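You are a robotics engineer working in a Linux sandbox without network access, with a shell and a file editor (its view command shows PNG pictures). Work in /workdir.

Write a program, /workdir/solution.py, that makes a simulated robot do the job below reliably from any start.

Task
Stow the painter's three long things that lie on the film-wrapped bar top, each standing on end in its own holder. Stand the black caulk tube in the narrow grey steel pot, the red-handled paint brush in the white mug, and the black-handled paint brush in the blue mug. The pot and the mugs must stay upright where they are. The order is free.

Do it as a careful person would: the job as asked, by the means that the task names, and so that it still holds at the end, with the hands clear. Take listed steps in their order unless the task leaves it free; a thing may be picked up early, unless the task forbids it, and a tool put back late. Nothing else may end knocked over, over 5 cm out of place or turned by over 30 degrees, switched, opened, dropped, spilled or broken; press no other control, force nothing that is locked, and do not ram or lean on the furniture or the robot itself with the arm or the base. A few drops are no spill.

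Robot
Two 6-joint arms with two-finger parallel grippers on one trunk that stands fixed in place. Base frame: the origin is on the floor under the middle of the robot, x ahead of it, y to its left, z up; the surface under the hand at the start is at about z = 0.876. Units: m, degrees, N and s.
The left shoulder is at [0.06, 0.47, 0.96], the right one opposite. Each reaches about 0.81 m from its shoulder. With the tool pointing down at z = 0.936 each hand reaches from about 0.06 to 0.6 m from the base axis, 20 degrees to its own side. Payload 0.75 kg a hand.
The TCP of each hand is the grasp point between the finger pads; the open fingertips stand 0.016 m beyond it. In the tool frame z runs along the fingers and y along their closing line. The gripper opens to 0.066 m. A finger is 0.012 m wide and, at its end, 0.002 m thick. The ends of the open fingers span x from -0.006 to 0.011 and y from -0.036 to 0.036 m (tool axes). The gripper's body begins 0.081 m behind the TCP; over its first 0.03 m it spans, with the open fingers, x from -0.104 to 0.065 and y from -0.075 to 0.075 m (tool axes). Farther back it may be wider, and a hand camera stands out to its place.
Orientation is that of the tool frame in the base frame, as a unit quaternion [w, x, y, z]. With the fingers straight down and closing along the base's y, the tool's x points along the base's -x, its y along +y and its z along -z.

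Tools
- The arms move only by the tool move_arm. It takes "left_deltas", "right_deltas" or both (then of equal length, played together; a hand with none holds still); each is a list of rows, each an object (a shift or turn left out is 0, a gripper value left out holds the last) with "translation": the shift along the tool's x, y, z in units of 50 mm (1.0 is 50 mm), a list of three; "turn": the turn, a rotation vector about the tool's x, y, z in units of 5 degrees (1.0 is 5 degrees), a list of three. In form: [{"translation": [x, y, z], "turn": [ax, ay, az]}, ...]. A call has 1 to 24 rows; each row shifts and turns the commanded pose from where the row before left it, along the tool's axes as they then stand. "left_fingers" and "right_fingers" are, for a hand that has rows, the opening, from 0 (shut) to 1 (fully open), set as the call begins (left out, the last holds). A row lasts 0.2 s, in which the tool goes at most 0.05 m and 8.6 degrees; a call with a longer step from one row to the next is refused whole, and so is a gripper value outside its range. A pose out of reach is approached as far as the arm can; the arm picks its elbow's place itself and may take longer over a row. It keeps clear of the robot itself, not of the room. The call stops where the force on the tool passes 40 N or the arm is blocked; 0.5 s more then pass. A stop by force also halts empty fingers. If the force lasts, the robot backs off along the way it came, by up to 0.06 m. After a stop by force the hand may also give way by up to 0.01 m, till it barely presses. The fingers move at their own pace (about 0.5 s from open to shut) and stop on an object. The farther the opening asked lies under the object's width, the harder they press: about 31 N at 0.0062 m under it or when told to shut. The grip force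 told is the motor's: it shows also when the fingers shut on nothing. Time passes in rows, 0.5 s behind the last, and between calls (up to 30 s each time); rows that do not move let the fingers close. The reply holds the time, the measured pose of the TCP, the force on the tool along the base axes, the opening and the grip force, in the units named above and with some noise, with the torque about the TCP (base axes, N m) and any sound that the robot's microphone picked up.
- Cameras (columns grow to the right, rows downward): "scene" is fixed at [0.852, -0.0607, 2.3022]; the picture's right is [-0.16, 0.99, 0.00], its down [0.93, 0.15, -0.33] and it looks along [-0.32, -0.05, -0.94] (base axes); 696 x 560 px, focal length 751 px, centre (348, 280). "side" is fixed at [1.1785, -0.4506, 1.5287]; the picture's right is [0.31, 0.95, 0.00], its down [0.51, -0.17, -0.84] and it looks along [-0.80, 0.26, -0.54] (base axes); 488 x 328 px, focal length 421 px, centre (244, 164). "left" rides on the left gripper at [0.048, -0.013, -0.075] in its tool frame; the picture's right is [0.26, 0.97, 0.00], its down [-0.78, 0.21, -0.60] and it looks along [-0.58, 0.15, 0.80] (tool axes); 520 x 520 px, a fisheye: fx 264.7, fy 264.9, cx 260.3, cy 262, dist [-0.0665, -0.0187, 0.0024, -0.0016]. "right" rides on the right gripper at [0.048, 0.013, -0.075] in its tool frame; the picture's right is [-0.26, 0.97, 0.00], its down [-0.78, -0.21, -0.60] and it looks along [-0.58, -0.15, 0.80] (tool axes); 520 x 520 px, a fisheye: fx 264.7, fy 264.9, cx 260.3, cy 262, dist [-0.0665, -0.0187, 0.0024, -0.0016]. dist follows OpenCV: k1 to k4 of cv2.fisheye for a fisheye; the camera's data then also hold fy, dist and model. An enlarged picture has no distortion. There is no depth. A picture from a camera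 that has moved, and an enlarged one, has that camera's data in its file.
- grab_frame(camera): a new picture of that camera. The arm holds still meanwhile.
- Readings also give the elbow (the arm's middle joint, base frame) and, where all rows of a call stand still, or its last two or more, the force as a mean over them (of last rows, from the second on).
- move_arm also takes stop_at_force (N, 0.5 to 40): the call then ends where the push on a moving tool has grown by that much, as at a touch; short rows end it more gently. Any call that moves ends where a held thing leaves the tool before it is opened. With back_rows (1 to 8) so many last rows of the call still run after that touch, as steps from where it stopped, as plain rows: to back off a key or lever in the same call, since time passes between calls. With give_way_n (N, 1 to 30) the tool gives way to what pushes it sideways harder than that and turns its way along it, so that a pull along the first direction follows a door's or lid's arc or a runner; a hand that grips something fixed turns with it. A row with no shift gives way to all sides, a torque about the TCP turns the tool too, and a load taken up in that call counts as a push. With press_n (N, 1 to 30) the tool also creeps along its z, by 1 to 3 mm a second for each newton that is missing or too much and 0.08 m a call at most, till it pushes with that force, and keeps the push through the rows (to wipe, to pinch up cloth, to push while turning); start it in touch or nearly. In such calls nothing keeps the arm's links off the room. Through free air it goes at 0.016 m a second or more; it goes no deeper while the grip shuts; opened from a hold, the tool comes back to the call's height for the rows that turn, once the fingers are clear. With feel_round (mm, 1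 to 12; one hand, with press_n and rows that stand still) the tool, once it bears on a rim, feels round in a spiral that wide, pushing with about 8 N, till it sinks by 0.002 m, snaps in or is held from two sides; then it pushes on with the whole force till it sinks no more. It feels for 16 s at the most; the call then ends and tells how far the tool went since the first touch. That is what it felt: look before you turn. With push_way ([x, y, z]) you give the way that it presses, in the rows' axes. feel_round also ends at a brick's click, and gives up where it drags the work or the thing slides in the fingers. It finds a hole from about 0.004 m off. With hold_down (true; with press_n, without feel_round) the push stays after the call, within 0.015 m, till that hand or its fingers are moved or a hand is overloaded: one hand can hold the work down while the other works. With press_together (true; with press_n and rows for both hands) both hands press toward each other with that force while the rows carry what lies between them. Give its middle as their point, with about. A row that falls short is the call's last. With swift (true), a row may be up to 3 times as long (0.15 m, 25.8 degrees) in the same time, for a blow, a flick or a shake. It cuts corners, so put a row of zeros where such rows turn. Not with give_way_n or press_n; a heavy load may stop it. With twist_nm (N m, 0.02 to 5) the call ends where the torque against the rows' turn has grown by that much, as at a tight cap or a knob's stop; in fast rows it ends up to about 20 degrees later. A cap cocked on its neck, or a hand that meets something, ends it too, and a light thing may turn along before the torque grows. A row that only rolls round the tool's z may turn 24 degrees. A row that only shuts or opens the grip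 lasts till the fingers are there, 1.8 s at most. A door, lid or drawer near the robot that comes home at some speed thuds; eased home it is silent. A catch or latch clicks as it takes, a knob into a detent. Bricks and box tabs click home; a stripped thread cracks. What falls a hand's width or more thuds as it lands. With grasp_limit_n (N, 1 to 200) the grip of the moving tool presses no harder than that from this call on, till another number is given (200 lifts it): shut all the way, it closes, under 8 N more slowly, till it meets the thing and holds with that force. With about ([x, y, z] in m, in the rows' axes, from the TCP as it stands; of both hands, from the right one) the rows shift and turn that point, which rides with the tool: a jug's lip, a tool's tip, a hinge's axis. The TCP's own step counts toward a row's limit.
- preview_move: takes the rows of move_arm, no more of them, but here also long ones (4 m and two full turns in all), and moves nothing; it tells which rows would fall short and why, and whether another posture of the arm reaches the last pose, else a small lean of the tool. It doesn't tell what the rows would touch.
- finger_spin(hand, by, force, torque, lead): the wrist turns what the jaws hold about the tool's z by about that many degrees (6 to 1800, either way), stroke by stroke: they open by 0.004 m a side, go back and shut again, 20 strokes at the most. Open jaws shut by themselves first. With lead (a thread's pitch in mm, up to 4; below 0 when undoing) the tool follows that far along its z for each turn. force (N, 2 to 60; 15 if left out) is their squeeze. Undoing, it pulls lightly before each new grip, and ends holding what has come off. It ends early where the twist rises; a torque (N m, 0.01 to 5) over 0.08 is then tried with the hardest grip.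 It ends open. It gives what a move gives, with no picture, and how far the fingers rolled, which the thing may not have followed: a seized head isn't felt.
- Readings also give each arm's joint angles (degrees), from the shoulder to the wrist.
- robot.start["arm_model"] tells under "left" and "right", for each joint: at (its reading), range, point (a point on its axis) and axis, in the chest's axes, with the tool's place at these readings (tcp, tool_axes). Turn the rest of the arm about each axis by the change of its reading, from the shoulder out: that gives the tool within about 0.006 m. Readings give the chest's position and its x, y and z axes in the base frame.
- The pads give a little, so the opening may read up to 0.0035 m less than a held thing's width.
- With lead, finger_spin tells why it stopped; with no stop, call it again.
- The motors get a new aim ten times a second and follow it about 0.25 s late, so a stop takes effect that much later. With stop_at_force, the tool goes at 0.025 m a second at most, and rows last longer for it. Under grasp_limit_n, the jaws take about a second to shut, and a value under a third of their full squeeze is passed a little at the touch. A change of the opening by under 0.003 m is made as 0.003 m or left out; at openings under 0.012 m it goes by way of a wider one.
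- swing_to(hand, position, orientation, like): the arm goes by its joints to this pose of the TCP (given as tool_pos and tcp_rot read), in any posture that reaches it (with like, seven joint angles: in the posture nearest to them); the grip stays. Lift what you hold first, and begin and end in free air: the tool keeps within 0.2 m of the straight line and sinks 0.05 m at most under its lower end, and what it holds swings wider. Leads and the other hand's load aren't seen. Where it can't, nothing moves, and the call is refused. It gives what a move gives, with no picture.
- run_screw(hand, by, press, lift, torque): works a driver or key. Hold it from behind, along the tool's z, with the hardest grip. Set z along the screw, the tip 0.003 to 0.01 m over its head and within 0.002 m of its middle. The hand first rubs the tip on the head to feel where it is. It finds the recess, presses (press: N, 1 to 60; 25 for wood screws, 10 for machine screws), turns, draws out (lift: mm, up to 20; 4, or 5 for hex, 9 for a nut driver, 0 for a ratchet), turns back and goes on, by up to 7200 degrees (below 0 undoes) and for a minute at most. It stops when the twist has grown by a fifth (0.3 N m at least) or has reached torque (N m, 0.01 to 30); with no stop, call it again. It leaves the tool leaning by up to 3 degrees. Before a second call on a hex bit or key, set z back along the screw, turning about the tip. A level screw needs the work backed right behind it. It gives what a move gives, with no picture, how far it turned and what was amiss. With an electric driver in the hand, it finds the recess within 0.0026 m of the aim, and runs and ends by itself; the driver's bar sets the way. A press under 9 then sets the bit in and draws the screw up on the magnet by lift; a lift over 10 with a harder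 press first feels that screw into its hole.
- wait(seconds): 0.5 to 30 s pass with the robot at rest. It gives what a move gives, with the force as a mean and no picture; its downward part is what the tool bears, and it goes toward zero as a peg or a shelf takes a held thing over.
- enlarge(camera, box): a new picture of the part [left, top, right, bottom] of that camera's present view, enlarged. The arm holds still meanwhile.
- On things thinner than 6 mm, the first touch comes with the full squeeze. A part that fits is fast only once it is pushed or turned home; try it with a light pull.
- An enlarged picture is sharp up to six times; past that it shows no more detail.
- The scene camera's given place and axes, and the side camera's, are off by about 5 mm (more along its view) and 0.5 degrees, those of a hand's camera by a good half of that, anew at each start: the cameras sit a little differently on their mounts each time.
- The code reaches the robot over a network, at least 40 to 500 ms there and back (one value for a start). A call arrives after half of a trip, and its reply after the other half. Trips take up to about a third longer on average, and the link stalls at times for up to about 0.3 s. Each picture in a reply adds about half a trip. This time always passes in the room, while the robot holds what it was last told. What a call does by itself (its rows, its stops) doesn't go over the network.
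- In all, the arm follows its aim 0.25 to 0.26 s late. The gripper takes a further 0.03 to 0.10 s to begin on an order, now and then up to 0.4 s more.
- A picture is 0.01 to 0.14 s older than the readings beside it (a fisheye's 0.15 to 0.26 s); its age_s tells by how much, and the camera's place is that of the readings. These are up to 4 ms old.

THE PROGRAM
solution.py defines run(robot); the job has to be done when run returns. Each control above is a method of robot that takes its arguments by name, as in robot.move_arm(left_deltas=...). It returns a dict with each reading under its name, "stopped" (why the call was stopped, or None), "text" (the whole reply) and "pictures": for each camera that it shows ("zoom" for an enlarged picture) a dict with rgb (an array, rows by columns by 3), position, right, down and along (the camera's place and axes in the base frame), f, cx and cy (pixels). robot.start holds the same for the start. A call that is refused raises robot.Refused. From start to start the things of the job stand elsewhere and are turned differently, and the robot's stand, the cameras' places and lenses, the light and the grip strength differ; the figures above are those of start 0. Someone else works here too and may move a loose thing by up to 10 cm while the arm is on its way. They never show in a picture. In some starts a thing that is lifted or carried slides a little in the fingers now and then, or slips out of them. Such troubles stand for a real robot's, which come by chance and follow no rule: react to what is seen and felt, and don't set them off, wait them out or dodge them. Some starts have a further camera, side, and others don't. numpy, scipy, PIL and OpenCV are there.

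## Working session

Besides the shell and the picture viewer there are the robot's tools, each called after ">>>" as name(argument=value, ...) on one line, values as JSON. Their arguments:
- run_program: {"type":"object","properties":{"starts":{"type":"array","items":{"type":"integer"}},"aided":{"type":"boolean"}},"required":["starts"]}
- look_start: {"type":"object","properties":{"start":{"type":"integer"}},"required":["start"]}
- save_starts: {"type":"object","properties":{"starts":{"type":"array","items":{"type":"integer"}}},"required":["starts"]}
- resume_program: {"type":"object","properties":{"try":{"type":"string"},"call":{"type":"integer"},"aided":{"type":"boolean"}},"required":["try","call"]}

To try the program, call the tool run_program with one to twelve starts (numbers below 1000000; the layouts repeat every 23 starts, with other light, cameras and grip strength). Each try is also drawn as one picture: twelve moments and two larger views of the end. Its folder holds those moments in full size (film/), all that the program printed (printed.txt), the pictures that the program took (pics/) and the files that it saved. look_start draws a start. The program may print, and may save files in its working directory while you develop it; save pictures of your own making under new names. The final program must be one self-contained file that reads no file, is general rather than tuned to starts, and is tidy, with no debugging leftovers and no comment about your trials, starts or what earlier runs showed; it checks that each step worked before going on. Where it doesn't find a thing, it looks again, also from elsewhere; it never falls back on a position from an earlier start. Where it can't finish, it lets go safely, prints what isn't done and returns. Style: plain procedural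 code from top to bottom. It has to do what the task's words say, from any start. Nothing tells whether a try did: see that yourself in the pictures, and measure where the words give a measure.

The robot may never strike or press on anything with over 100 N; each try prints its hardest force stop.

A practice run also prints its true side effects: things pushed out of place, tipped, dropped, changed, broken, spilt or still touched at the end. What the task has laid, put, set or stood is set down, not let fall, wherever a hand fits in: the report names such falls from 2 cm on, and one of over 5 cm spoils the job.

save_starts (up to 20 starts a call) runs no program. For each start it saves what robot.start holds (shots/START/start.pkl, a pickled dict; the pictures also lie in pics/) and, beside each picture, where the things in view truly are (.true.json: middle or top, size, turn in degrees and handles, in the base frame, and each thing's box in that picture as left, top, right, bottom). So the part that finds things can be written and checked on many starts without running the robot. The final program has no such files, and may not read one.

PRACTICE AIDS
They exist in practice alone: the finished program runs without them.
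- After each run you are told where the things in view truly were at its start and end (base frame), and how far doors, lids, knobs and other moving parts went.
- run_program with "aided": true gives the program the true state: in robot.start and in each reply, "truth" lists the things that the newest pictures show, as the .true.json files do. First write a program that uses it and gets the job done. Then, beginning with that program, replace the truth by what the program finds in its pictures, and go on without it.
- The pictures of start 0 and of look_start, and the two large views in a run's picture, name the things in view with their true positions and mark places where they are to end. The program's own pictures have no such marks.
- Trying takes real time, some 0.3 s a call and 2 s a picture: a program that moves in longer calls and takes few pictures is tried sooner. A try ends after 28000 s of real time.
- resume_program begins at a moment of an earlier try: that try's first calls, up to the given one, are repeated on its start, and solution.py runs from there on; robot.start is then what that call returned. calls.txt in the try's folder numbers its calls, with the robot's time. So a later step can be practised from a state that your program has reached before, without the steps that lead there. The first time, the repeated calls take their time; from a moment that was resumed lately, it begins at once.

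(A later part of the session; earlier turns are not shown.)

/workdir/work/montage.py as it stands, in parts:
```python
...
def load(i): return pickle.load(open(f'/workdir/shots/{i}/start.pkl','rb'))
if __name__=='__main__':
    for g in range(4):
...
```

```bash
cd /workdir; ls runs/003_start0 runs/003_start0/pics; cat runs/003_start0/calls.txt | cut -c1-200; cut -c1-700 runs/003_start0/printed.txt | grep -v '^left_\|^right_\|^chest' | head -60
```

```text
runs/003_start0:
calls.txt
film
film.png
pics
printed.txt
solution.py

runs/003_start0/pics:
000_left.json
000_left.png
000_right.json
000_right.png
000_scene.json
000_scene.png
000_side.json
000_side.png
001_zoom.json
001_zoom.png
002_zoom.json
002_zoom.png
003_zoom.json
003_zoom.png
004_zoom.json
004_zoom.png
005_zoom.json
005_zoom.png
006_zoom.json
006_zoom.png
007_zoom.json
007_zoom.png
008_zoom.json
008_zoom.png
009_zoom.json
009_zoom.png
010_zoom.json
010_zoom.png
011_zoom.json
011_zoom.png
012_zoom.json
012_zoom.png
013_zoom.json
013_zoom.png
014_zoom.json
014_zoom.png
015_left.json
015_left.png
1 0.1 s enlarge
2 0.2 s enlarge
3 0.2 s enlarge
4 0.3 s enlarge
5 0.4 s enlarge
6 0.5 s enlarge
7 0.6 s enlarge
8 0.7 s enlarge
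9 0.8 s enlarge
10 0.9 s enlarge
11 1.0 s enlarge
12 1.1 s enlarge
13 1.2 s enlarge
14 1.3 s enlarge
15 1.4 s grab_frame
16 2.5 s move_arm
17 3.5 s move_arm
18 4.4 s move_arm
19 5.5 s move_arm
20 5.6 s preview_move
21 6.6 s wait
[{'name': 'latex caulk tube', 'centre': [0.49, -0.341, 0.903], 'size': [0.048, 0.046, 0.28], 'yaw': 90.0, 'tilt': 93, 'foot_top_z': [0.873, 0.934]}, {'name': 'stick pot', 'top': [0.508, -0.557, 0.88], 'size': [0.04, 0.04], 'yaw': 69.0}, {'name': 'sash brush', 'centre': [0.441, 0.05, 0.895], 'size': [0.222, 0.038, 0.016], 'yaw': -180.0, 'tilt': 0, 'foot_top_z': [0.886, 0.903]}, {'name': 'mug', 'top': [0.388, 0.3, 0.883], 'size': [0.051, 0.051], 'yaw': -117.0}, {'name': 'paint brush', 'centre': [0.439, -0.03, 0.895], 'size': [0.222, 0.038, 0.016], 'yaw': -180.0, 'tilt': 0, 'foot_top_z': [0.886, 0.903]}, {'name': 'mug', 'top': [0.6, -0.04, 0.892], 'size': [0.051, 0.051], 'yaw': 0.0}, {'name': '
scene [153, 240, 316, 403] ['stopped', 'text', '3.44 times; it has an f, cx and cy of its own', 'truth', 'pictures'] (560, 696, 3) {'position': array([ 0.852 , -0.0607,  2.3022]), 'right': array([-0.1616,  0.9869,  0.    ]), 'down': array([ 0.9318,  0.1526, -0.3293]), 'along': array([-0.3249, -0.0532, -0.9442]), 'f': 2580.3, 'cx': 737.9, 'cy': 137.4, 'age_s': 0.125} 3.44 times; it has an f, cx and cy of its own
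scene [75, 264, 165, 354] ['stopped', 'text', '6.22 times; it has an f, cx and cy of its own', 'truth', 'pictures'] (560, 696, 3) {'position': array([ 0.852 , -0.0607,  2.3022]), 'right': array([-0.1616,  0.9869,  0.    ]), 'down': array([ 0.9318,  0.1526, -0.3293]), 'along': array([-0.3249, -0.0532, -0.9442]), 'f': 4673.2, 'cx': 1766.7, 'cy': 99.6, 'age_s': 0.092} 6.22 times; it has an f, cx and cy of its own
scene [346, 254, 489, 398] ['stopped', 'text', '3.89 times; it has an f, cx and cy of its own', 'truth', 'pictures'] (560, 696, 3) {'position': array([ 0.852 , -0.0607,  2.3022]), 'right': array([-0.1616,  0.9869,  0.    ]), 'down': array([ 0.9318,  0.1526, -0.3293]), 'along': array([-0.3249, -0.0532, -0.9442]), 'f': 2920.8, 'cx': 77.7, 'cy': 101.1, 'age_s': 0.115} 3.89 times; it has an f, cx and cy of its own
scene [529, 273, 620, 364] ['stopped', 'text', '6.15 times; it has an f, cx and cy of its own', 'truth', 'pictures'] (560, 696, 3) {'position': array([ 0.852 , -0.0607,  2.3022]), 'right': array([-0.1616,  0.9869,  0.    ]), 'down': array([ 0.9318,  0.1526, -0.3293]), 'along': array([-0.3249, -0.0532, -0.9442]), 'f': 4621.9, 'cx': -1045.8, 'cy': 43.1, 'age_s': 0.082} 6.15 times; it has an f, cx and cy of its own
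scene [332, 351, 429, 448] ['stopped', 'text', '5.77 times; it has an f, cx and cy of its own', 'truth', 'pictures'] (560, 696, 3) {'position': array([ 0.852 , -0.0607,  2.3022]), 'right': array([-0.1616,  0.9869,  0.    ]), 'down': array([ 0.9318,  0.1526, -0.3293]), 'along': array([-0.3249, -0.0532, -0.9442]), 'f': 4336.0, 'cx': 160.4, 'cy': -409.9, 'age_s': 0.106} 5.77 times; it has an f, cx and cy of its own
scene [361, 97, 563, 299] ['stopped', 'text', '2.77 times; it has an f, cx and cy of its own', 'truth', 'pictures'] (560, 696, 3) {'position': array([ 0.852 , -0.0607,  2.3022]), 'right': array([-0.1616,  0.9869,  0.    ]), 'down': array([ 0.9318,  0.1526, -0.3293]), 'along': array([-0.3249, -0.0532, -0.9442]), 'f': 2082.1, 'cx': 32.0, 'cy': 507.3, 'age_s': 0.072} 2.77 times; it has an f, cx and cy of its own
side [120, 162, 264, 306] ['stopped', 'text', '2.28 times; it has an f, cx and cy of its own', 'truth', 'pictures'] (328, 488, 3) {'position': array([ 1.1785, -0.4506,  1.5287]), 'right': array([0.3138, 0.9495, 0.    ]), 'down': array([ 0.5148, -0.1701, -0.8402]), 'along': array([-0.7978,  0.2637, -0.5422]), 'f': 959.5, 'cx': 362.4, 'cy': 4.6, 'age_s': 0.108} 2.28 times; it has an f, cx and cy of its own
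side [44, 211, 128, 295] ['stopped', 'text', '3.91 times; it has an f, cx and cy of its own', 'truth', 'pictures'] (328, 488, 3) {'position': array([ 1.1785, -0.4506,  1.5287]), 'right': array([0.3138, 0.9495, 0.    ]), 'down': array([ 0.5148, -0.1701, -0.8402]), 'along': array([-0.7978,  0.2637, -0.5422]), 'f': 1644.8, 'cx': 861.0, 'cy': -183.5, 'age_s': 0.075} 3.91 times; it has an f, cx and cy of its own
side [271, 138, 380, 248] ['stopped', 'text', '2.98 times; it has an f, cx and cy of its own', 'truth', 'pictures'] (328, 488, 3) {'position': array([ 1.1785, -0.4506,  1.5287]), 'right': array([0.3138, 0.9495, 0.    ]), 'down': array([ 0.5148, -0.1701, -0.8402]), 'along': array([-0.7978,  0.2637, -0.5422]), 'f': 1256.1, 'cx': 1.0, 'cy': 77.5, 'age_s': 0.098} 2.98 times; it has an f, cx and cy of its own
side [383, 121, 444, 182] ['stopped', 'text', '5.38 times; it has an f, cx and cy of its own', 'truth', 'pictures'] (328, 488, 3) {'position': array([ 1.1785, -0.4506,  1.5287]), 'right': array([0.3138, 0.9495, 0.    ]), 'down': array([ 0.5148, -0.1701, -0.8402]), 'along': array([-0.7978,  0.2637, -0.5422]), 'f': 2265.0, 'cx': -667.4, 'cy': 231.2, 'age_s': 0.065} 5.38 times; it has an f, cx and cy of its own
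side [301, 186, 382, 268] ['stopped', 'text', '4.00 times; it has an f, cx and cy of its own', 'truth', 'pictures'] (328, 488, 3) {'position': array([ 1.1785, -0.4506,  1.5287]), 'right': array([0.3138, 0.9495, 0.    ]), 'down': array([ 0.5148, -0.1701, -0.8402]), 'along': array([-0.7978,  0.2637, -0.5422]), 'f': 1684.9, 'cx': -146.0, 'cy': -88.0, 'age_s': 0.088} 4.00 times; it has an f, cx and cy of its own
side [253, 0, 386, 132] ['stopped', 'text', '2.49 times; it has an f, cx and cy of its own', 'truth', 'pictures'] (328, 488, 3) {'position': array([ 1.1785, -0.4506,  1.5287]), 'right': array([0.3138, 0.9495, 0.    ]), 'down': array([ 0.5148, -0.1701, -0.8402]), 'along': array([-0.7978,  0.2637, -0.5422]), 'f': 1046.7, 'cx': 56.4, 'cy': 407.5, 'age_s': 0.112} 2.49 times; it has an f, cx and cy of its own
(520, 520, 3) {'position': array([0.2396, 0.0282, 1.1578]), 'right': array([-0.2558,  0.9666,  0.0146]), 'down': array([0.7799, 0.1974, 0.594 ]), 'along': array([ 0.5712,  0.1634, -0.8044]), 'f': 767.2, 'cx': 331.4, 'cy': 337.0, 'age_s': 0.228}
(520, 520, 3) {'position': array([0.2396, 0.0282, 1.1578]), 'right': array([-0.2558,  0.9666,  0.0146]), 'down': array([0.7799, 0.1975, 0.594 ]), 'along': array([ 0.5712,  0.1634, -0.8044]), 'f': 121.2, 'cx': 259.8, 'cy': 259.8, 'age_s': 0.251}
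taken ['stopped', 'text', 'taken', 'truth', 'pictures']
time_s: 2.5
left hand out of reach, approached as far as the arm can: row 2 (row 2: joint 5 at its end (1 is at the shoulder); short by 0.013 m and 0.0 degrees)
left joints allow a turn about the tool's z of: [230.0, -110.0]
[0.2867, 0.0435, 1.1248] [0.0, 0.001, 1.0, 0.0] 3.5
[0.2867, 0.0435, 1.1249] [0.001, 0.001, 1.0, 0.0] 4.4
[0.2868, 0.0435, 1.1249] [0.001, 0.001, 1.0, 0.0] 5.5
{'stopped': None, 'text': 'left hand would fall short: row 1 (row 1: joint 5 at its end (1 is at the shoulder); short by 0.497 m and 0.0 degrees; no clear posture reaches the last pose from here)', 'left hand would fall short': 'row 1 (row 1: joint 5 at its end (1 is at the shoulder); short by 0.497 m and 0.0 degrees; no clear posture reaches the last pose from here)', 'truth': [{'name': 'latex caulk tube', 'centre': [0.49, -0.341, 0.903], 'size': [0.048, 0.046, 0.28], 'yaw': 90.0, 'tilt': 93, 'foot_top_z': [0.873, 0.934]}, {'name': 'stick pot', 'top': [0.508, -0.557, 0.88], 'size': [0.04, 0.04], 'yaw': 69.0}, {'name': 'sash brush', 'centre': [0.441, 0.05, 0.895], 'size': [0.222, 0.038, 0.01
{'stopped': None, 'text': 'time_s: 6.6\nleft_tool_pos: [0.2868, 0.0435, 1.1249]\nleft_tcp_rot: [0.001, 0.001, 1.0, 0.0]\nleft_force: [-4.7, 7.5, -2.7]\nleft_mean force: [-4.21, 7.71, -3.29]\nleft_ft_torque: [-0.25, -0.2, -0.01]\nleft_width: 0.0659\nleft_grasp_force: 0.0\nleft_joint angles: [62.0, 39.6, 0.0, 15.5, 0.0, 124.9, 61.9]\nleft_elbow: [0.171, 0.2611, 1.153]\nright_tool_pos: [0.2944, -0.1977, 1.1375]\nright_tcp_rot: [-0.002, 0.0, 1.0, -0.005]\nright_force: [0.8, 0.9, 1.2]\nright_mean force: [1.5, 0.78, 1.1]\nright_ft_torque: [0.0, 0.09, 0.02]\nright_width: 0.0659\nright_grasp_force: 0.1\nright_joint angles: [49.4, 2.4, 0.0, 72.1, -0.2, 106.1,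 49.3]\nright_elbow: [0.1072, -0.415, 1.25
```

```bash
cd /workdir; cat > work/tile.py <<'E'
import sys, cv2, numpy as np
def tile(ims,cols,scale=1.0):
    ims=[cv2.resize(i,None,fx=scale,fy=scale,interpolation=cv2.INTER_AREA) if scale!=1 else i for i in ims]
    H=max(i.shape[0] for i in ims);W=max(i.shape[1] for i in ims)
    ims=[np.pad(i,((0,H-i.shape[0]),(0,W-i.shape[1]),(0,0))) for i in ims]
    while len(ims)%cols: ims.append(np.zeros_like(ims[0]))
    return np.vstack([np.hstack(ims[k:k+cols]) for k in range(0,len(ims),cols)])
if __name__=='__main__':
    out,cols,scale=sys.argv[1],int(sys.argv[2]),float(sys.argv[3])
    ims=[]
    for f in sys.argv[4:]:
        im=cv2.imread(f); cv2.putText(im,f.split('/')[-1][:-4],(5,20),0,0.7,(0,255,255),2); ims.append(im)
    cv2.imwrite(out,tile(ims,cols,scale))
E
python3 work/tile.py work/a.png 3 1 runs/003_start0/pics/00[1-6]_zoom.png; python3 work/tile.py work/b.png 4 1 runs/003_start0/pics/00[7-9]_zoom.png runs/003_start0/pics/01[0-4]_zoom.png
```

```text
(no output)
```

View /workdir/work/a.png

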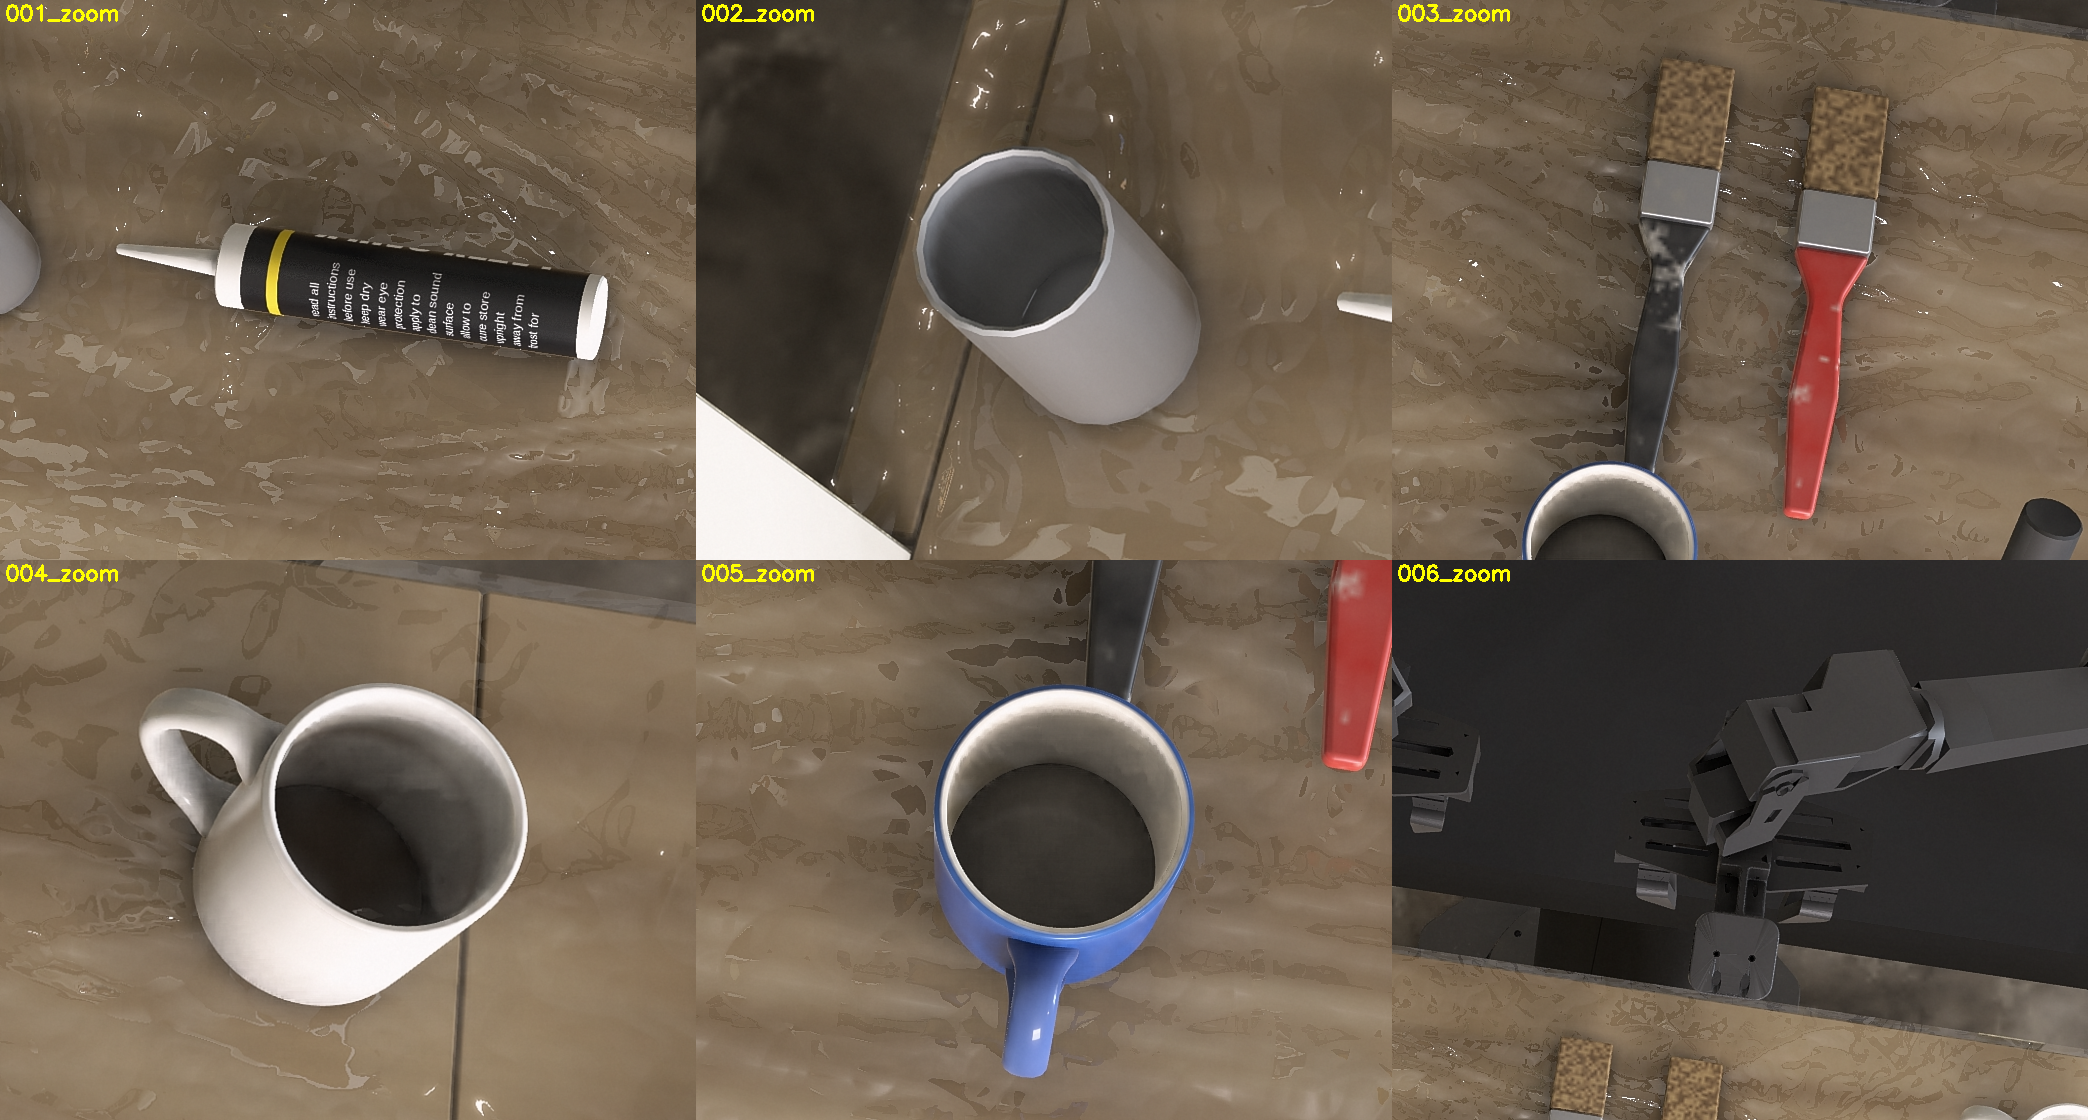

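View /workdir/work/b.png

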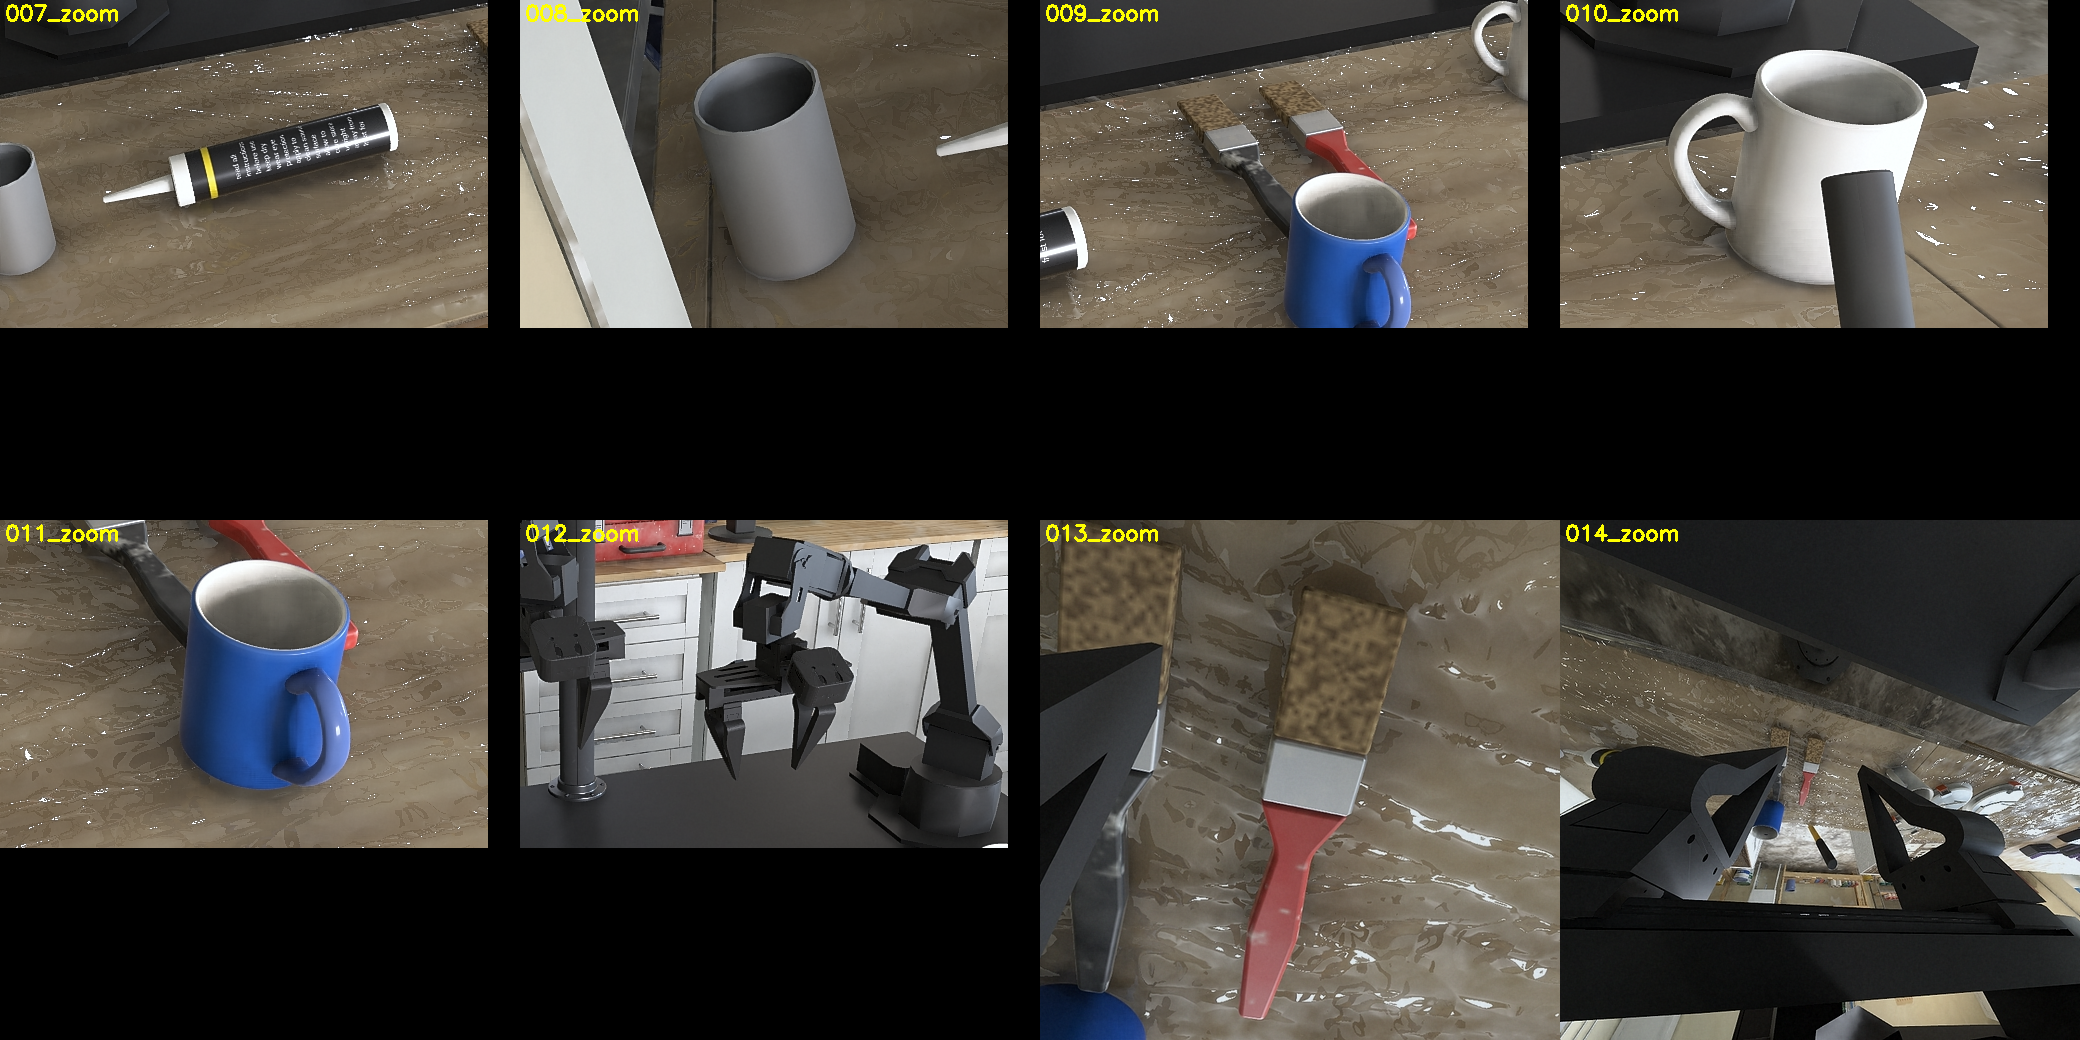

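```bash
cd /workdir; cat > work/common.py <<'E'
import pickle, json, glob, numpy as np, cv2, os
def load(i): return pickle.load(open(f'/workdir/shots/{i}/start.pkl','rb'))
def truth(i):
    th={}
    for f in glob.glob(f'/workdir/shots/{i}/pics/*.true.json'):
        for t in json.load(open(f))['things']: add(th,t)
    return th
def add(th,t):
    n=t['name']
    if 'top' in t:
        if n=='stick pot': th['pot']=t
        elif t['top'][2]>0.888: th['blue']=t
        else: th['white']=t
    elif n.startswith('latex'): th['tube']=t
    elif n.startswith('sash'): th['red']=t
    elif n.startswith('paint b'): th['black']=t
def loadpic(path):
    p=json.load(open(path[:-4]+'.json'))
    p={k:(np.array(v) if isinstance(v,list) else v) for k,v in p.items()}
    p['rgb']=cv2.imread(path)[...,::-1].copy(); return p
def ray(p,uv):
    uv=np.array(uv,float)
    x=(uv[...,0]-p['cx'])/p['f']; y=(uv[...,1]-p['cy'])/p.get('fy',p['f'])
    d=x[...,None]*p['right']+y[...,None]*p['down']+p['along']
    return d/np.linalg.norm(d,axis=-1,keepdims=True)
def proj(p,X):
    d=np.array(X,float)-p['position']
    x,y,z=d@p['right'],d@p['down'],d@p['along']
    if 'dist' in p:
        r=np.hypot(x,y); t=np.arctan2(r,z); k=p['dist']
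        s=t*(1+k[0]*t**2+k[1]*t**4+k[2]*t**6+k[3]*t**8)/np.maximum(r,1e-9)
        return np.stack([p['cx']+p['f']*x*s,p['cy']+p['fy']*y*s],-1)
    return np.stack([p['cx']+p['f']*x/z,p['cy']+p['f']*y/z],-1)
def tri(obs):
    A=np.zeros((3,3));b=np.zeros(3)
    for o,d in obs:
        M=np.eye(3)-np.outer(d,d);A+=M;b+=M@o
    X=np.linalg.solve(A,b)
    return X,[round(float(np.linalg.norm(np.cross(X-o,d))),4) for o,d in obs]
def onplane(p,uv,z):
    d=ray(p,uv); return p['position']+d*((z-p['position'][2])/d[...,2])[...,None]
E
cat > work/t1.py <<'E'
from common import *
# offsets relative to layout with tube at (0.49,-0.241)
def off(i):
    c=truth(i)['tube']['centre']; return np.array([c[0]-0.49,c[1]+0.241,0])
def T(pts):
    obs=[]
    for i,cam,uv in pts:
        p=load(i)['pictures'][cam]; obs.append((p['position']-off(i),ray(p,uv)))
    X,e=tri(obs); print(np.round(X,3),e)
print('broom top'); T([(0,'scene',(497,388)),(1,'scene',(989-696,120)),(4,'scene',(1125-696,701-560)),(5,'scene',(1752-1392,676-560)),(0,'side',(428,155)),(19,'scene',(846-696,147)),(20,'scene',(1630-1392,157))])
print('broom head'); T([(2,'scene',(1892-1392,475)),(5,'scene',(1946-1392,717-560)),(10,'scene',(1229-696,1026-560)),(18,'scene',(531,468)),(20,'scene',(1800-1392,136)),(19,'scene',(982-696,20))])
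for i in range(40):
    d=load(i); print(i,np.round(d['pictures']['side']['position']-off(i),2),round(d['pictures']['side']['f']),d['pictures']['side']['rgb'].shape,d['left_tool_pos'],d['right_tool_pos'],d['right_joint angles'], d['pictures']['left']['f'],d['pictures']['left']['rgb'].shape)
E
cd work; python3 t1.py; python3 tile.py c.png 4 1 ../shots/{1,2,3,4,5,6,7,9,10,15,16,19}/pics/000_side.png
```

```text
broom top
[0.574 0.25  1.057] [0.0048, 0.0028, 0.0031, 0.0086, 0.0101, 0.0034, 0.011]
broom head
[1.209 0.115 0.307] [0.0009, 0.0117, 0.0151, 0.0278, 0.0275, 0.0114]
0 [ 1.18 -0.35  1.53] 421 (328, 488, 3) [0.2873, 0.0416, 1.0832] [0.2941, -0.1975, 1.1377] [49.3, 2.4, 0.0, 72.1, 0.0, 106.1, 49.3] 264.7 (520, 520, 3)
1 [0.84 0.39 1.73] 368 (328, 488, 3) [0.2759, 0.0914, 1.0842] [0.2744, -0.0928, 1.0834] [60.3, 16.3, 0.0, 63.7, 0.1, 100.8, 60.3] 264.7 (520, 520, 3)
2 [0.71 0.42 1.78] 343 (328, 488, 3) [0.272, 0.1017, 1.0847] [0.2758, -0.09, 1.0836] [60.4, 17.0, 0.0, 62.7, 0.0, 101.1, 60.4] 264.7 (520, 520, 3)
3 [0.43 0.6  1.67] 298 (328, 488, 3) [0.2738, 0.0972, 1.1237] [0.321, -0.7248, 1.073] [-44.2, 2.5, 0.0, 84.5, -0.1, 95.1, -44.2] 264.7 (520, 520, 3)
4 [0.68 0.32 1.89] 348 (328, 488, 3) [0.2965, 0.1932, 1.1098] [0.3736, -0.6564, 1.0715] [-30.7, 2.4, 0.0, 85.0, -0.1, 94.7, -30.7] 264.7 (520, 520, 3)
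5 [0.76 0.48 1.67] 354 (328, 488, 3) [0.2882, 0.0381, 1.0831] [0.3122, -0.1681, 1.134] [50.1, 9.6, 0.0, 63.4, 0.0, 107.6, 50.0] 264.7 (520, 520, 3)
6 [0.9  0.39 1.66] 362 (328, 488, 3) [0.2986, 0.1921, 1.1309] [0.2815, -0.0702, 1.0836] [61.0, 21.9, 0.0, 55.1, 0.0, 103.7, 61.0] 264.7 (520, 520, 3)
7 [0.69 0.61 1.62] 334 (328, 488, 3) [0.3173, 0.1582, 1.0849] [0.3573, -0.6814, 1.0672] [-35.3, 2.5, 0.0, 85.7, -0.1, 94.0, -35.2] 264.7 (520, 520, 3)
8 [0.68 0.6  1.59] 318 (328, 488, 3) [0.3509, 0.2287, 1.0849] [0.284, -0.0599, 1.0837] [61.3, 24.8, 0.0, 50.6, 0.0, 105.4, 61.3] 264.7 (520, 520, 3)
9 [ 0.23 -1.02  1.65] 414 (328, 488, 3) [0.2643, 0.1189, 1.1294] [0.3397, -0.7042, 1.0733] [-39.9, 2.6, 0.0, 84.3, 0.0, 95.3, -40.0] 264.7 (520, 520, 3)
10 [0.69 0.43 1.78] 314 (328, 488, 3) [0.2887, 0.2057, 1.1341] [0.2824, -0.0654, 1.084] [61.2, 23.2, 0.0, 53.0, 0.0, 104.5, 61.2] 264.7 (520, 520, 3)
11 [ 0.09 -0.93  1.69] 315 (328, 488, 3) [0.2944, 0.1974, 1.1345] [0.354, -0.6862, 1.0715] [-36.3, 2.4, 0.0, 84.9, 0.0, 94.7, -36.3] 264.7 (520, 520, 3)
12 [0.69 0.44 1.72] 323 (328, 488, 3) [0.2701, 0.1065, 1.1223] [0.2759, -0.0878, 1.084] [60.5, 17.5, 0.0, 61.8, 0.1, 101.5, 60.4] 264.7 (520, 520, 3)
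13 [ 0.28 -0.93  1.85] 451 (328, 488, 3) [0.263, 0.1225, 1.0849] [0.276, -0.0892, 1.0845] [60.5, 17.1, 0.0, 62.3, 0.0, 101.2, 60.4] 264.7 (520, 520, 3)
14 [0.89 0.33 1.67] 374 (328, 488, 3) [0.3125, 0.1672, 1.0846] [0.2762, -0.0908, 1.1086] [60.3, 18.1, 0.0, 56.1, 0.1, 106.4, 60.2] 264.7 (520, 520, 3)
15 [0.72 0.47 1.73] 322 (328, 488, 3) [0.2748, 0.0932, 1.0842] [0.2657, -0.1164, 1.1302] [59.8, 12.9, 0.0, 59.5, 0.0, 108.2, 59.7] 264.7 (520, 520, 3)
16 [0.78 0.59 1.57] 346 (328, 488, 3) [0.3093, 0.1733, 1.085] [0.3356, -0.7094, 1.0729] [-40.9, 2.6, 0.0, 84.4, 0.0, 95.2, -40.9] 264.7 (520, 520, 3)
17 [ 0.44 -0.58  1.71] 306 (328, 488, 3) [0.2704, 0.1059, 1.0843] [0.2612, -0.1256, 1.1215] [59.7, 10.0, 0.0, 65.2, 0.0, 105.4, 59.6] 264.7 (520, 520, 3)
18 [0.86 0.54 2.07] 451 (328, 488, 3) [0.2788, 0.2193, 1.1607] [0.2811, -0.0693, 1.0828] [61.1, 22.2, 0.0, 54.8, 0.1, 103.9, 60.9] 264.7 (520, 520, 3)
19 [0.74 0.41 1.79] 324 (328, 488, 3) [0.2986, 0.1906, 1.1225] [0.3714, -0.6607, 1.0706] [-31.4, 2.6, 0.0, 85.0, -0.1, 94.6, -31.5] 264.7 (520, 520, 3)
20 [ 1.06 -0.39  2.01] 451 (328, 488, 3) [0.2799, 0.0775, 1.1092] [0.3071, -0.1768, 1.085] [49.9, 5.3, 0.0, 78.6, 0.0, 96.7, 49.8] 264.7 (520, 520, 3)
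21 [0.75 0.39 1.74] 317 (328, 488, 3) [0.3077, 0.1757, 1.1058] [0.2792, -0.0783, 1.0837] [60.8, 19.9, 0.0, 58.2, 0.1, 102.7, 60.6] 264.7 (520, 520, 3)
22 [ 0.43 -0.78  1.64] 306 (328, 488, 3) [0.3916, 0.2908, 1.0845] [0.283, -0.0645, 1.0834] [61.2, 23.5, 0.0, 52.7, 0.0, 104.6, 61.2] 264.7 (520, 520, 3)
23 [-0.03  0.93  1.9 ] 438 (328, 488, 3) [0.2885, 0.0364, 1.083] [0.3233, -0.2663, 1.1193] [37.8, -3.7, 0.0, 82.9, 0.0, 101.3, 37.8] 264.7 (520, 520, 3)
24 [0.27 0.65 1.61] 328 (328, 488, 3) [0.2693, 0.1087, 1.1116] [0.2685, -0.1089, 1.1234] [60.0, 14.4, 0.0, 58.7, 0.0, 107.6, 59.9] 264.7 (520, 520, 3)
25 [0.79 0.36 1.79] 369 (328, 488, 3) [0.2706, 0.1053, 1.0842] [0.2601, -0.1291, 1.1185] [59.6, 9.2, 0.0, 67.0, 0.0, 104.5, 59.6] 264.7 (520, 520, 3)
26 [0.88 0.64 2.02] 441 (328, 488, 3) [0.2723, 0.1002, 1.0841] [0.3214, -0.7252, 1.0975] [-44.2, 3.1, 0.0, 79.1, -0.1, 99.9, -44.2] 264.7 (520, 520, 3)
27 [1.17 0.49 1.84] 451 (328, 488, 3) [0.3307, 0.256, 1.085] [0.2877, -0.0347, 1.0822] [62.3, 32.7, 0.0, 37.4, 0.1, 110.8, 62.2] 264.7 (520, 520, 3)
28 [1.   0.56 1.95] 451 (328, 488, 3) [0.2863, 0.0488, 1.0834] [0.3515, -0.2273, 1.0848] [39.8, 4.5, 0.0, 79.7, 0.0, 96.4, 39.7] 264.7 (520, 520, 3)
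29 [0.97 0.34 1.73] 387 (328, 488, 3) [0.2852, 0.2109, 1.1143] [0.37, -0.6631, 1.0951] [-31.9, 3.0, 0.0, 79.6, 0.0, 99.5, -32.0] 264.7 (520, 520, 3)
30 [0.57 0.41 1.86] 274 (328, 488, 3) [0.2942, 0.1973, 1.1353] [0.3577, -0.6811, 1.0671] [-35.3, 2.5, 0.0, 85.7, -0.1, 94.0, -35.2] 264.7 (520, 520, 3)
31 [0.94 0.31 1.76] 395 (328, 488, 3) [0.3027, 0.1843, 1.1362] [0.3687, -0.6641, 1.071] [-32.1, 2.5, 0.0, 84.9, -0.1, 94.8, -32.1] 264.7 (520, 520, 3)
32 [0.36 0.49 1.84] 264 (328, 488, 3) [0.3103, 0.1697, 1.0853] [0.3403, -0.7047, 1.1005] [-39.9, 3.3, 0.0, 78.2, 0.0, 100.7, -39.9] 264.7 (520, 520, 3)
33 [0.75 0.44 1.79] 332 (328, 488, 3) [0.2961, 0.1951, 1.1294] [0.3611, -0.6761, 1.071] [-34.3, 2.6, 0.0, 84.8, -0.2, 94.9, -34.3] 264.7 (520, 520, 3)
34 [0.88 0.38 1.65] 361 (328, 488, 3) [0.3485, 0.2322, 1.085] [0.2838, -0.0603, 1.0828] [61.3, 24.6, 0.0, 51.0, 0.0, 105.2, 61.3] 264.7 (520, 520, 3)
35 [0.84 0.47 1.61] 353 (328, 488, 3) [0.2695, 0.1081, 1.1258] [0.2598, -0.1285, 1.1056] [59.7, 8.5, 0.0, 70.4, 0.0, 101.6, 59.7] 264.7 (520, 520, 3)
36 [0.8  0.38 1.7 ] 350 (328, 488, 3) [0.2637, 0.1214, 1.1158] [0.2619, -0.1241, 1.1202] [59.7, 10.2, 0.0, 65.2, 0.0, 105.1, 59.6] 264.7 (520, 520, 3)
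37 [0.95 0.29 1.76] 413 (328, 488, 3) [0.3057, 0.1784, 1.0845] [0.3541, -0.6866, 1.0719] [-36.4, 2.7, 0.0, 84.5, 0.0, 95.1, -36.4] 264.7 (520, 520, 3)
38 [1.   0.26 1.67] 375 (328, 488, 3) [0.2657, 0.1171, 1.0843] [0.268, -0.1119, 1.0842] [59.9, 11.7, 0.0, 70.1, 0.0, 98.8, 59.7] 264.7 (520, 520, 3)
39 [0.91 0.36 1.69] 344 (328, 488, 3) [0.3178, 0.1581, 1.0844] [0.2629, -0.6463, 1.1262] [-41.0, -14.8, 0.0, 93.2, 0.0, 103.3, -40.9] 264.7 (520, 520, 3)
```

View /workdir/work/c.png

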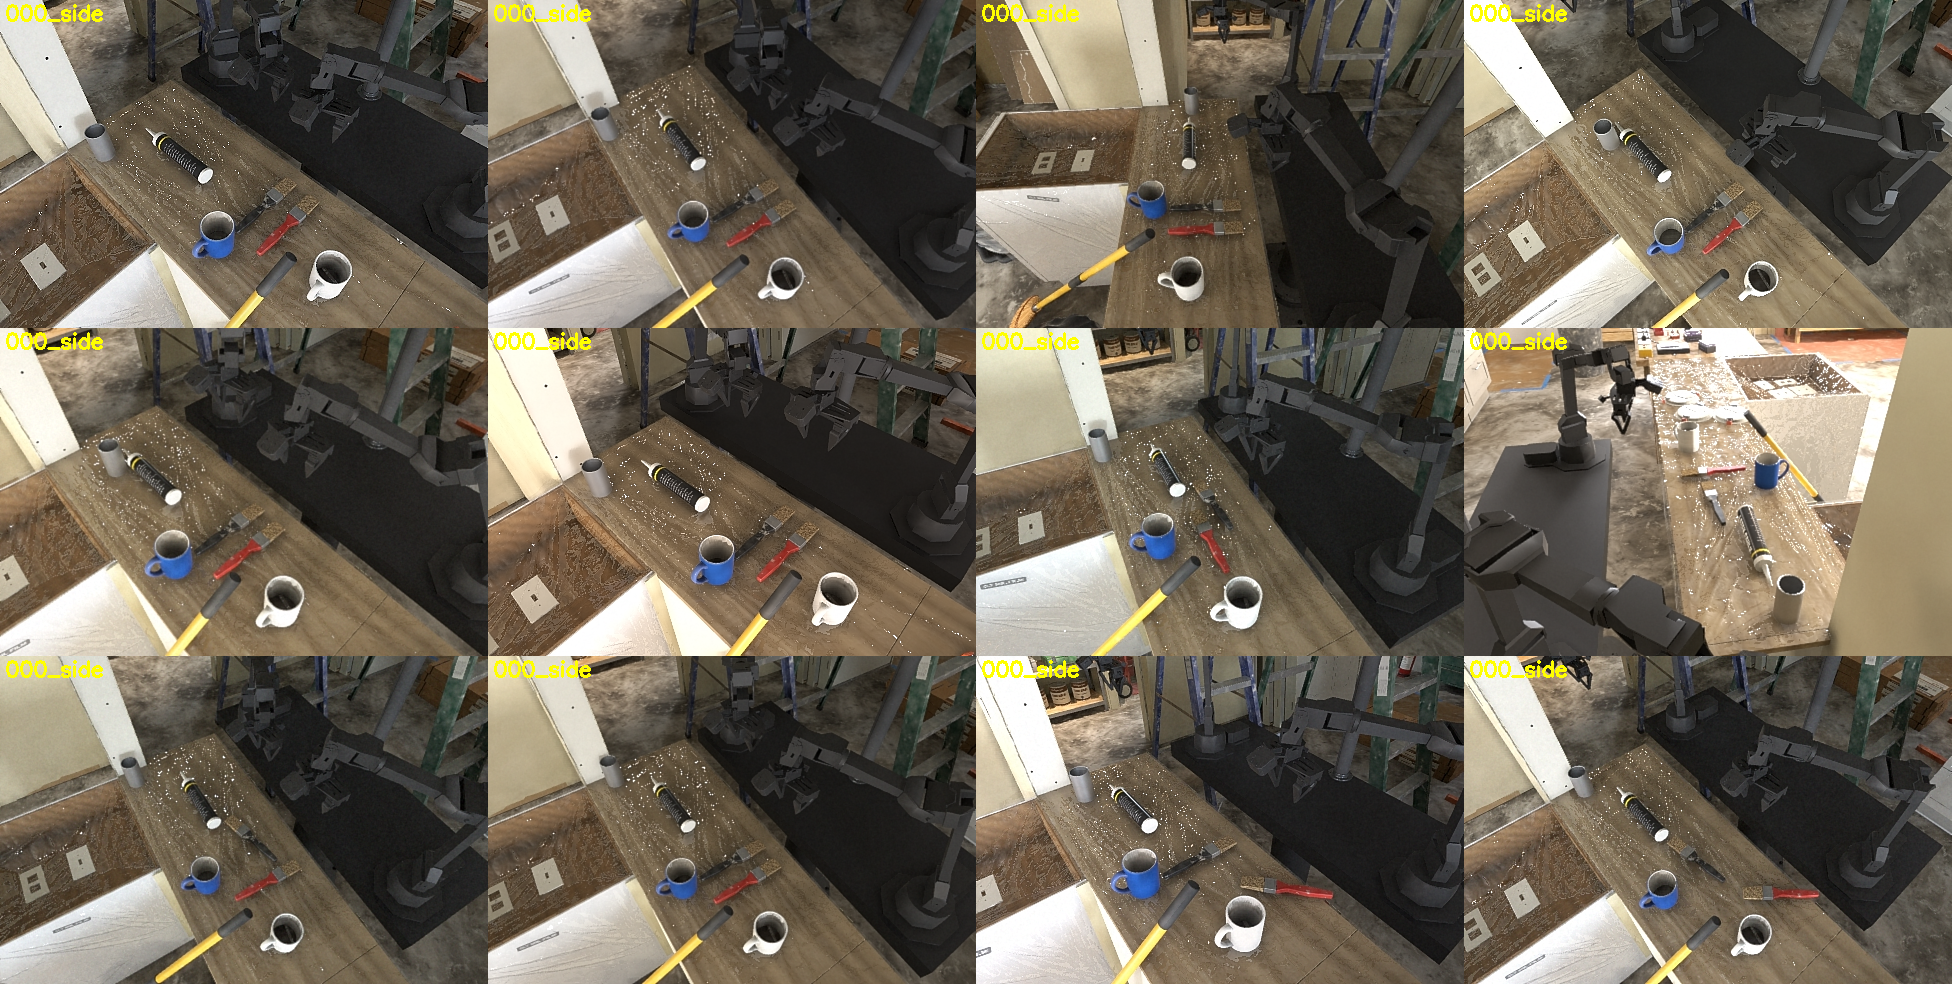

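```bash
cd /workdir; cat > work/kin.py <<'E'
import numpy as np, cv2, pickle, time
from scipy.spatial.transform import Rotation as Rot
def rz(a):
    c,s=np.cos(a),np.sin(a); return np.array([[c,-s,0],[s,c,0],[0,0,1.]])
def ry(a):
    c,s=np.cos(a),np.sin(a); return np.array([[c,0,s],[0,1,0],[-s,0,c]])
def rx(a):
    c,s=np.cos(a),np.sin(a); return np.array([[1,0,0],[0,c,-s],[0,s,c]])
L1,L2,L3,OFF=0.3059,0.300,0.1997,np.radians(11.31)
LO=np.radians([-175,-104,14,-175,-105,-175]);HI=np.radians([175,70,178,175,126,175])
def SH(h): return np.array([0.06,0.47 if h=='left' else -0.47,0.96])
def fk(h,q):
    s=-1 if h=='left' else 1
    A=rz(s*q[0]); e=SH(h)+A@ry(q[1]+OFF)@[0,0,L1]; B=A@ry(q[1]+q[2]); w=e+B[:,2]*L2
    R=B@rz(s*q[3])@ry(q[4])@rz(s*q[5]); return w+R[:,2]*L3,R
def ik(h,p,R):
    s=-1 if h=='left' else 1
    w=p-R[:,2]*L3-SH(h); d=np.linalg.norm(w)
    if d>L1+L2-1e-4: return []
    az=np.arctan2(w[1],w[0]); t=np.arctan2(np.hypot(w[0],w[1]),w[2])
    a=np.arccos((L1**2+d*d-L2**2)/(2*L1*d)); b=np.arccos((L2**2+d*d-L1**2)/(2*L2*d))
    q2=t-a-OFF; q4=t+b-q2
    M=(rz(az)@ry(t+b)).T@R
    out=[]
    for g in (1,-1):
        q6=g*np.arccos(np.clip(M[2,2],-1,1)); q5=np.arctan2(g*M[1,2],g*M[0,2]); q7=np.arctan2(g*M[2,1],-g*M[2,0])
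        q=np.array([s*az,q2,q4,s*q5,q6,s*q7])
        if (q>LO).all() and (q<HI).all(): out.append(q)
    return out
def pose(r,h):
    w,x,y,z=r[h+'_tcp_rot']; return np.array(r[h+'_tool_pos']),Rot.from_quat([x,y,z,w]).as_matrix()
def joints(r,h): return np.radians(np.delete(r[h+'_joint angles'],2))
def rows_for(poses):
    rows=[]
    for (p0,R0),(p1,R1) in zip(poses,poses[1:]):
        rows.append({'translation':list(R0.T@(p1-p0)/0.05),'turn':list(np.degrees(Rot.from_matrix(R0.T@R1).as_rotvec())/5)})
    return rows
def line(a,b,step=0.03,ang=6):
    w=Rot.from_matrix(a[1].T@b[1]).as_rotvec()
    n=int(max(np.linalg.norm(b[0]-a[0])/step,np.degrees(np.linalg.norm(w))/ang))+1
    return [(a[0]+(b[0]-a[0])*k/n,a[1]@Rot.from_rotvec(w*k/n).as_matrix()) for k in range(n+1)]
def jline(h,q0,q1,step=0.03,ang=6):
    n=1
    while True:
        P=[fk(h,q0+(q1-q0)*k/n) for k in range(n+1)]
        if all(np.linalg.norm(a[0]-b[0])<step and np.degrees(Rot.from_matrix(a[1].T@b[1]).magnitude())<ang for a,b in zip(P,P[1:])) and np.abs(q1-q0).max()/n<np.radians(8): return P
        n+=1
def play(robot,h,poses,**kw):
    rows=rows_for(poses)
    for k in range(0,len(rows),24):
        r=robot.move_arm(**{h+'_deltas':rows[k:k+24]},**kw)
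        if r['stopped'] or 'reach' in r['text']: print('  !!',r['stopped'],[l for l in r['text'].split('\n') if 'reach' in l]); 
    return r
DOWN=np.diag([-1.,1,-1])
def err(r,h,p,R):
    a,A=pose(r,h); return np.round((a-p)*1000,1),np.round(np.degrees(Rot.from_matrix(A@R.T).as_rotvec()),1)
def pproj(p,X):
    d=np.array(X)-p['position']
    return p['cx']+p['f']*(d@p['right'])/(d@p['along']), p['cy']+p['f']*(d@p['down'])/(d@p['along'])
def zoom(robot,p,cam,X,r):
    u,v=pproj(p,X); h=r*p['f']/np.linalg.norm(np.array(X)-p['position'])
    H,W=p['rgb'].shape[:2]
    return robot.enlarge(camera=cam,box=[max(0,int(u-h)),max(0,int(v-h)),min(W,int(u+h)),min(H,int(v+h))])
E
cat work/kin.py - > solution.py <<'E'
def run(robot):
    r=robot.start; S=r['pictures']
    for h in ('left','right'):
        print(h,err(r,h,*fk(h,joints(r,h))), np.degrees(ik(h,*pose(r,h))).round(1))
    h='right'
    cmd=pose(r,h)
    tgt=(np.array([0.42,-0.33,1.08]),DOWN)
    r=play(robot,h,line(cmd,tgt)); print('err',err(r,h,*tgt),r['right_force'],r['time_s'])
    for i in range(3):
        r=play(robot,h,[tgt,tgt]); print('zero',err(r,h,*tgt),r['right_force'])
    for ax in range(3):
      for d in (0.002,)*4+(-0.002,)*4:
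        t2=(tgt[0]+np.eye(3)[ax]*d,tgt[1]); r=play(robot,h,[tgt,t2]); tgt=t2; print('step',ax,d,err(r,h,*tgt),r['right_force'])
    for i in range(4):
        r=play(robot,h,line(pose(r,h),tgt)); print('servo',err(r,h,*tgt),r['right_force'])
    for R,p in ((ry(np.pi/2),[0.55,-0.4,1.12]),(ry(np.pi/2)@rz(np.pi/2),[0.55,-0.4,1.12]),(rz(-0.4)@ry(np.pi/2+0.26)@rz(np.pi),[0.55,-0.4,1.15])):
        p=np.array(p); qs=ik(h,p,R); q0=joints(r,h); q=min(qs,key=lambda q:np.abs(q-q0).sum())
        print('to',np.degrees(qs).round())
        r=play(robot,h,jline(h,q0,q)); print('err',err(r,h,p,R),r['right_joint angles'],r['right_force'],r['time_s'])
        for i in range(2):
            r=play(robot,h,line(pose(r,h),(p,R))); print('servo',err(r,h,p,R),r['right_force'])
        print('POSE',r['right_tool_pos'],r['right_tcp_rot'])
        for cam in ('scene','side'): zoom(robot,S[cam],cam,p-R[:,2]*0.09,0.15)
        robot.grab_frame(camera='right')
E
```

```text
(no output)
```

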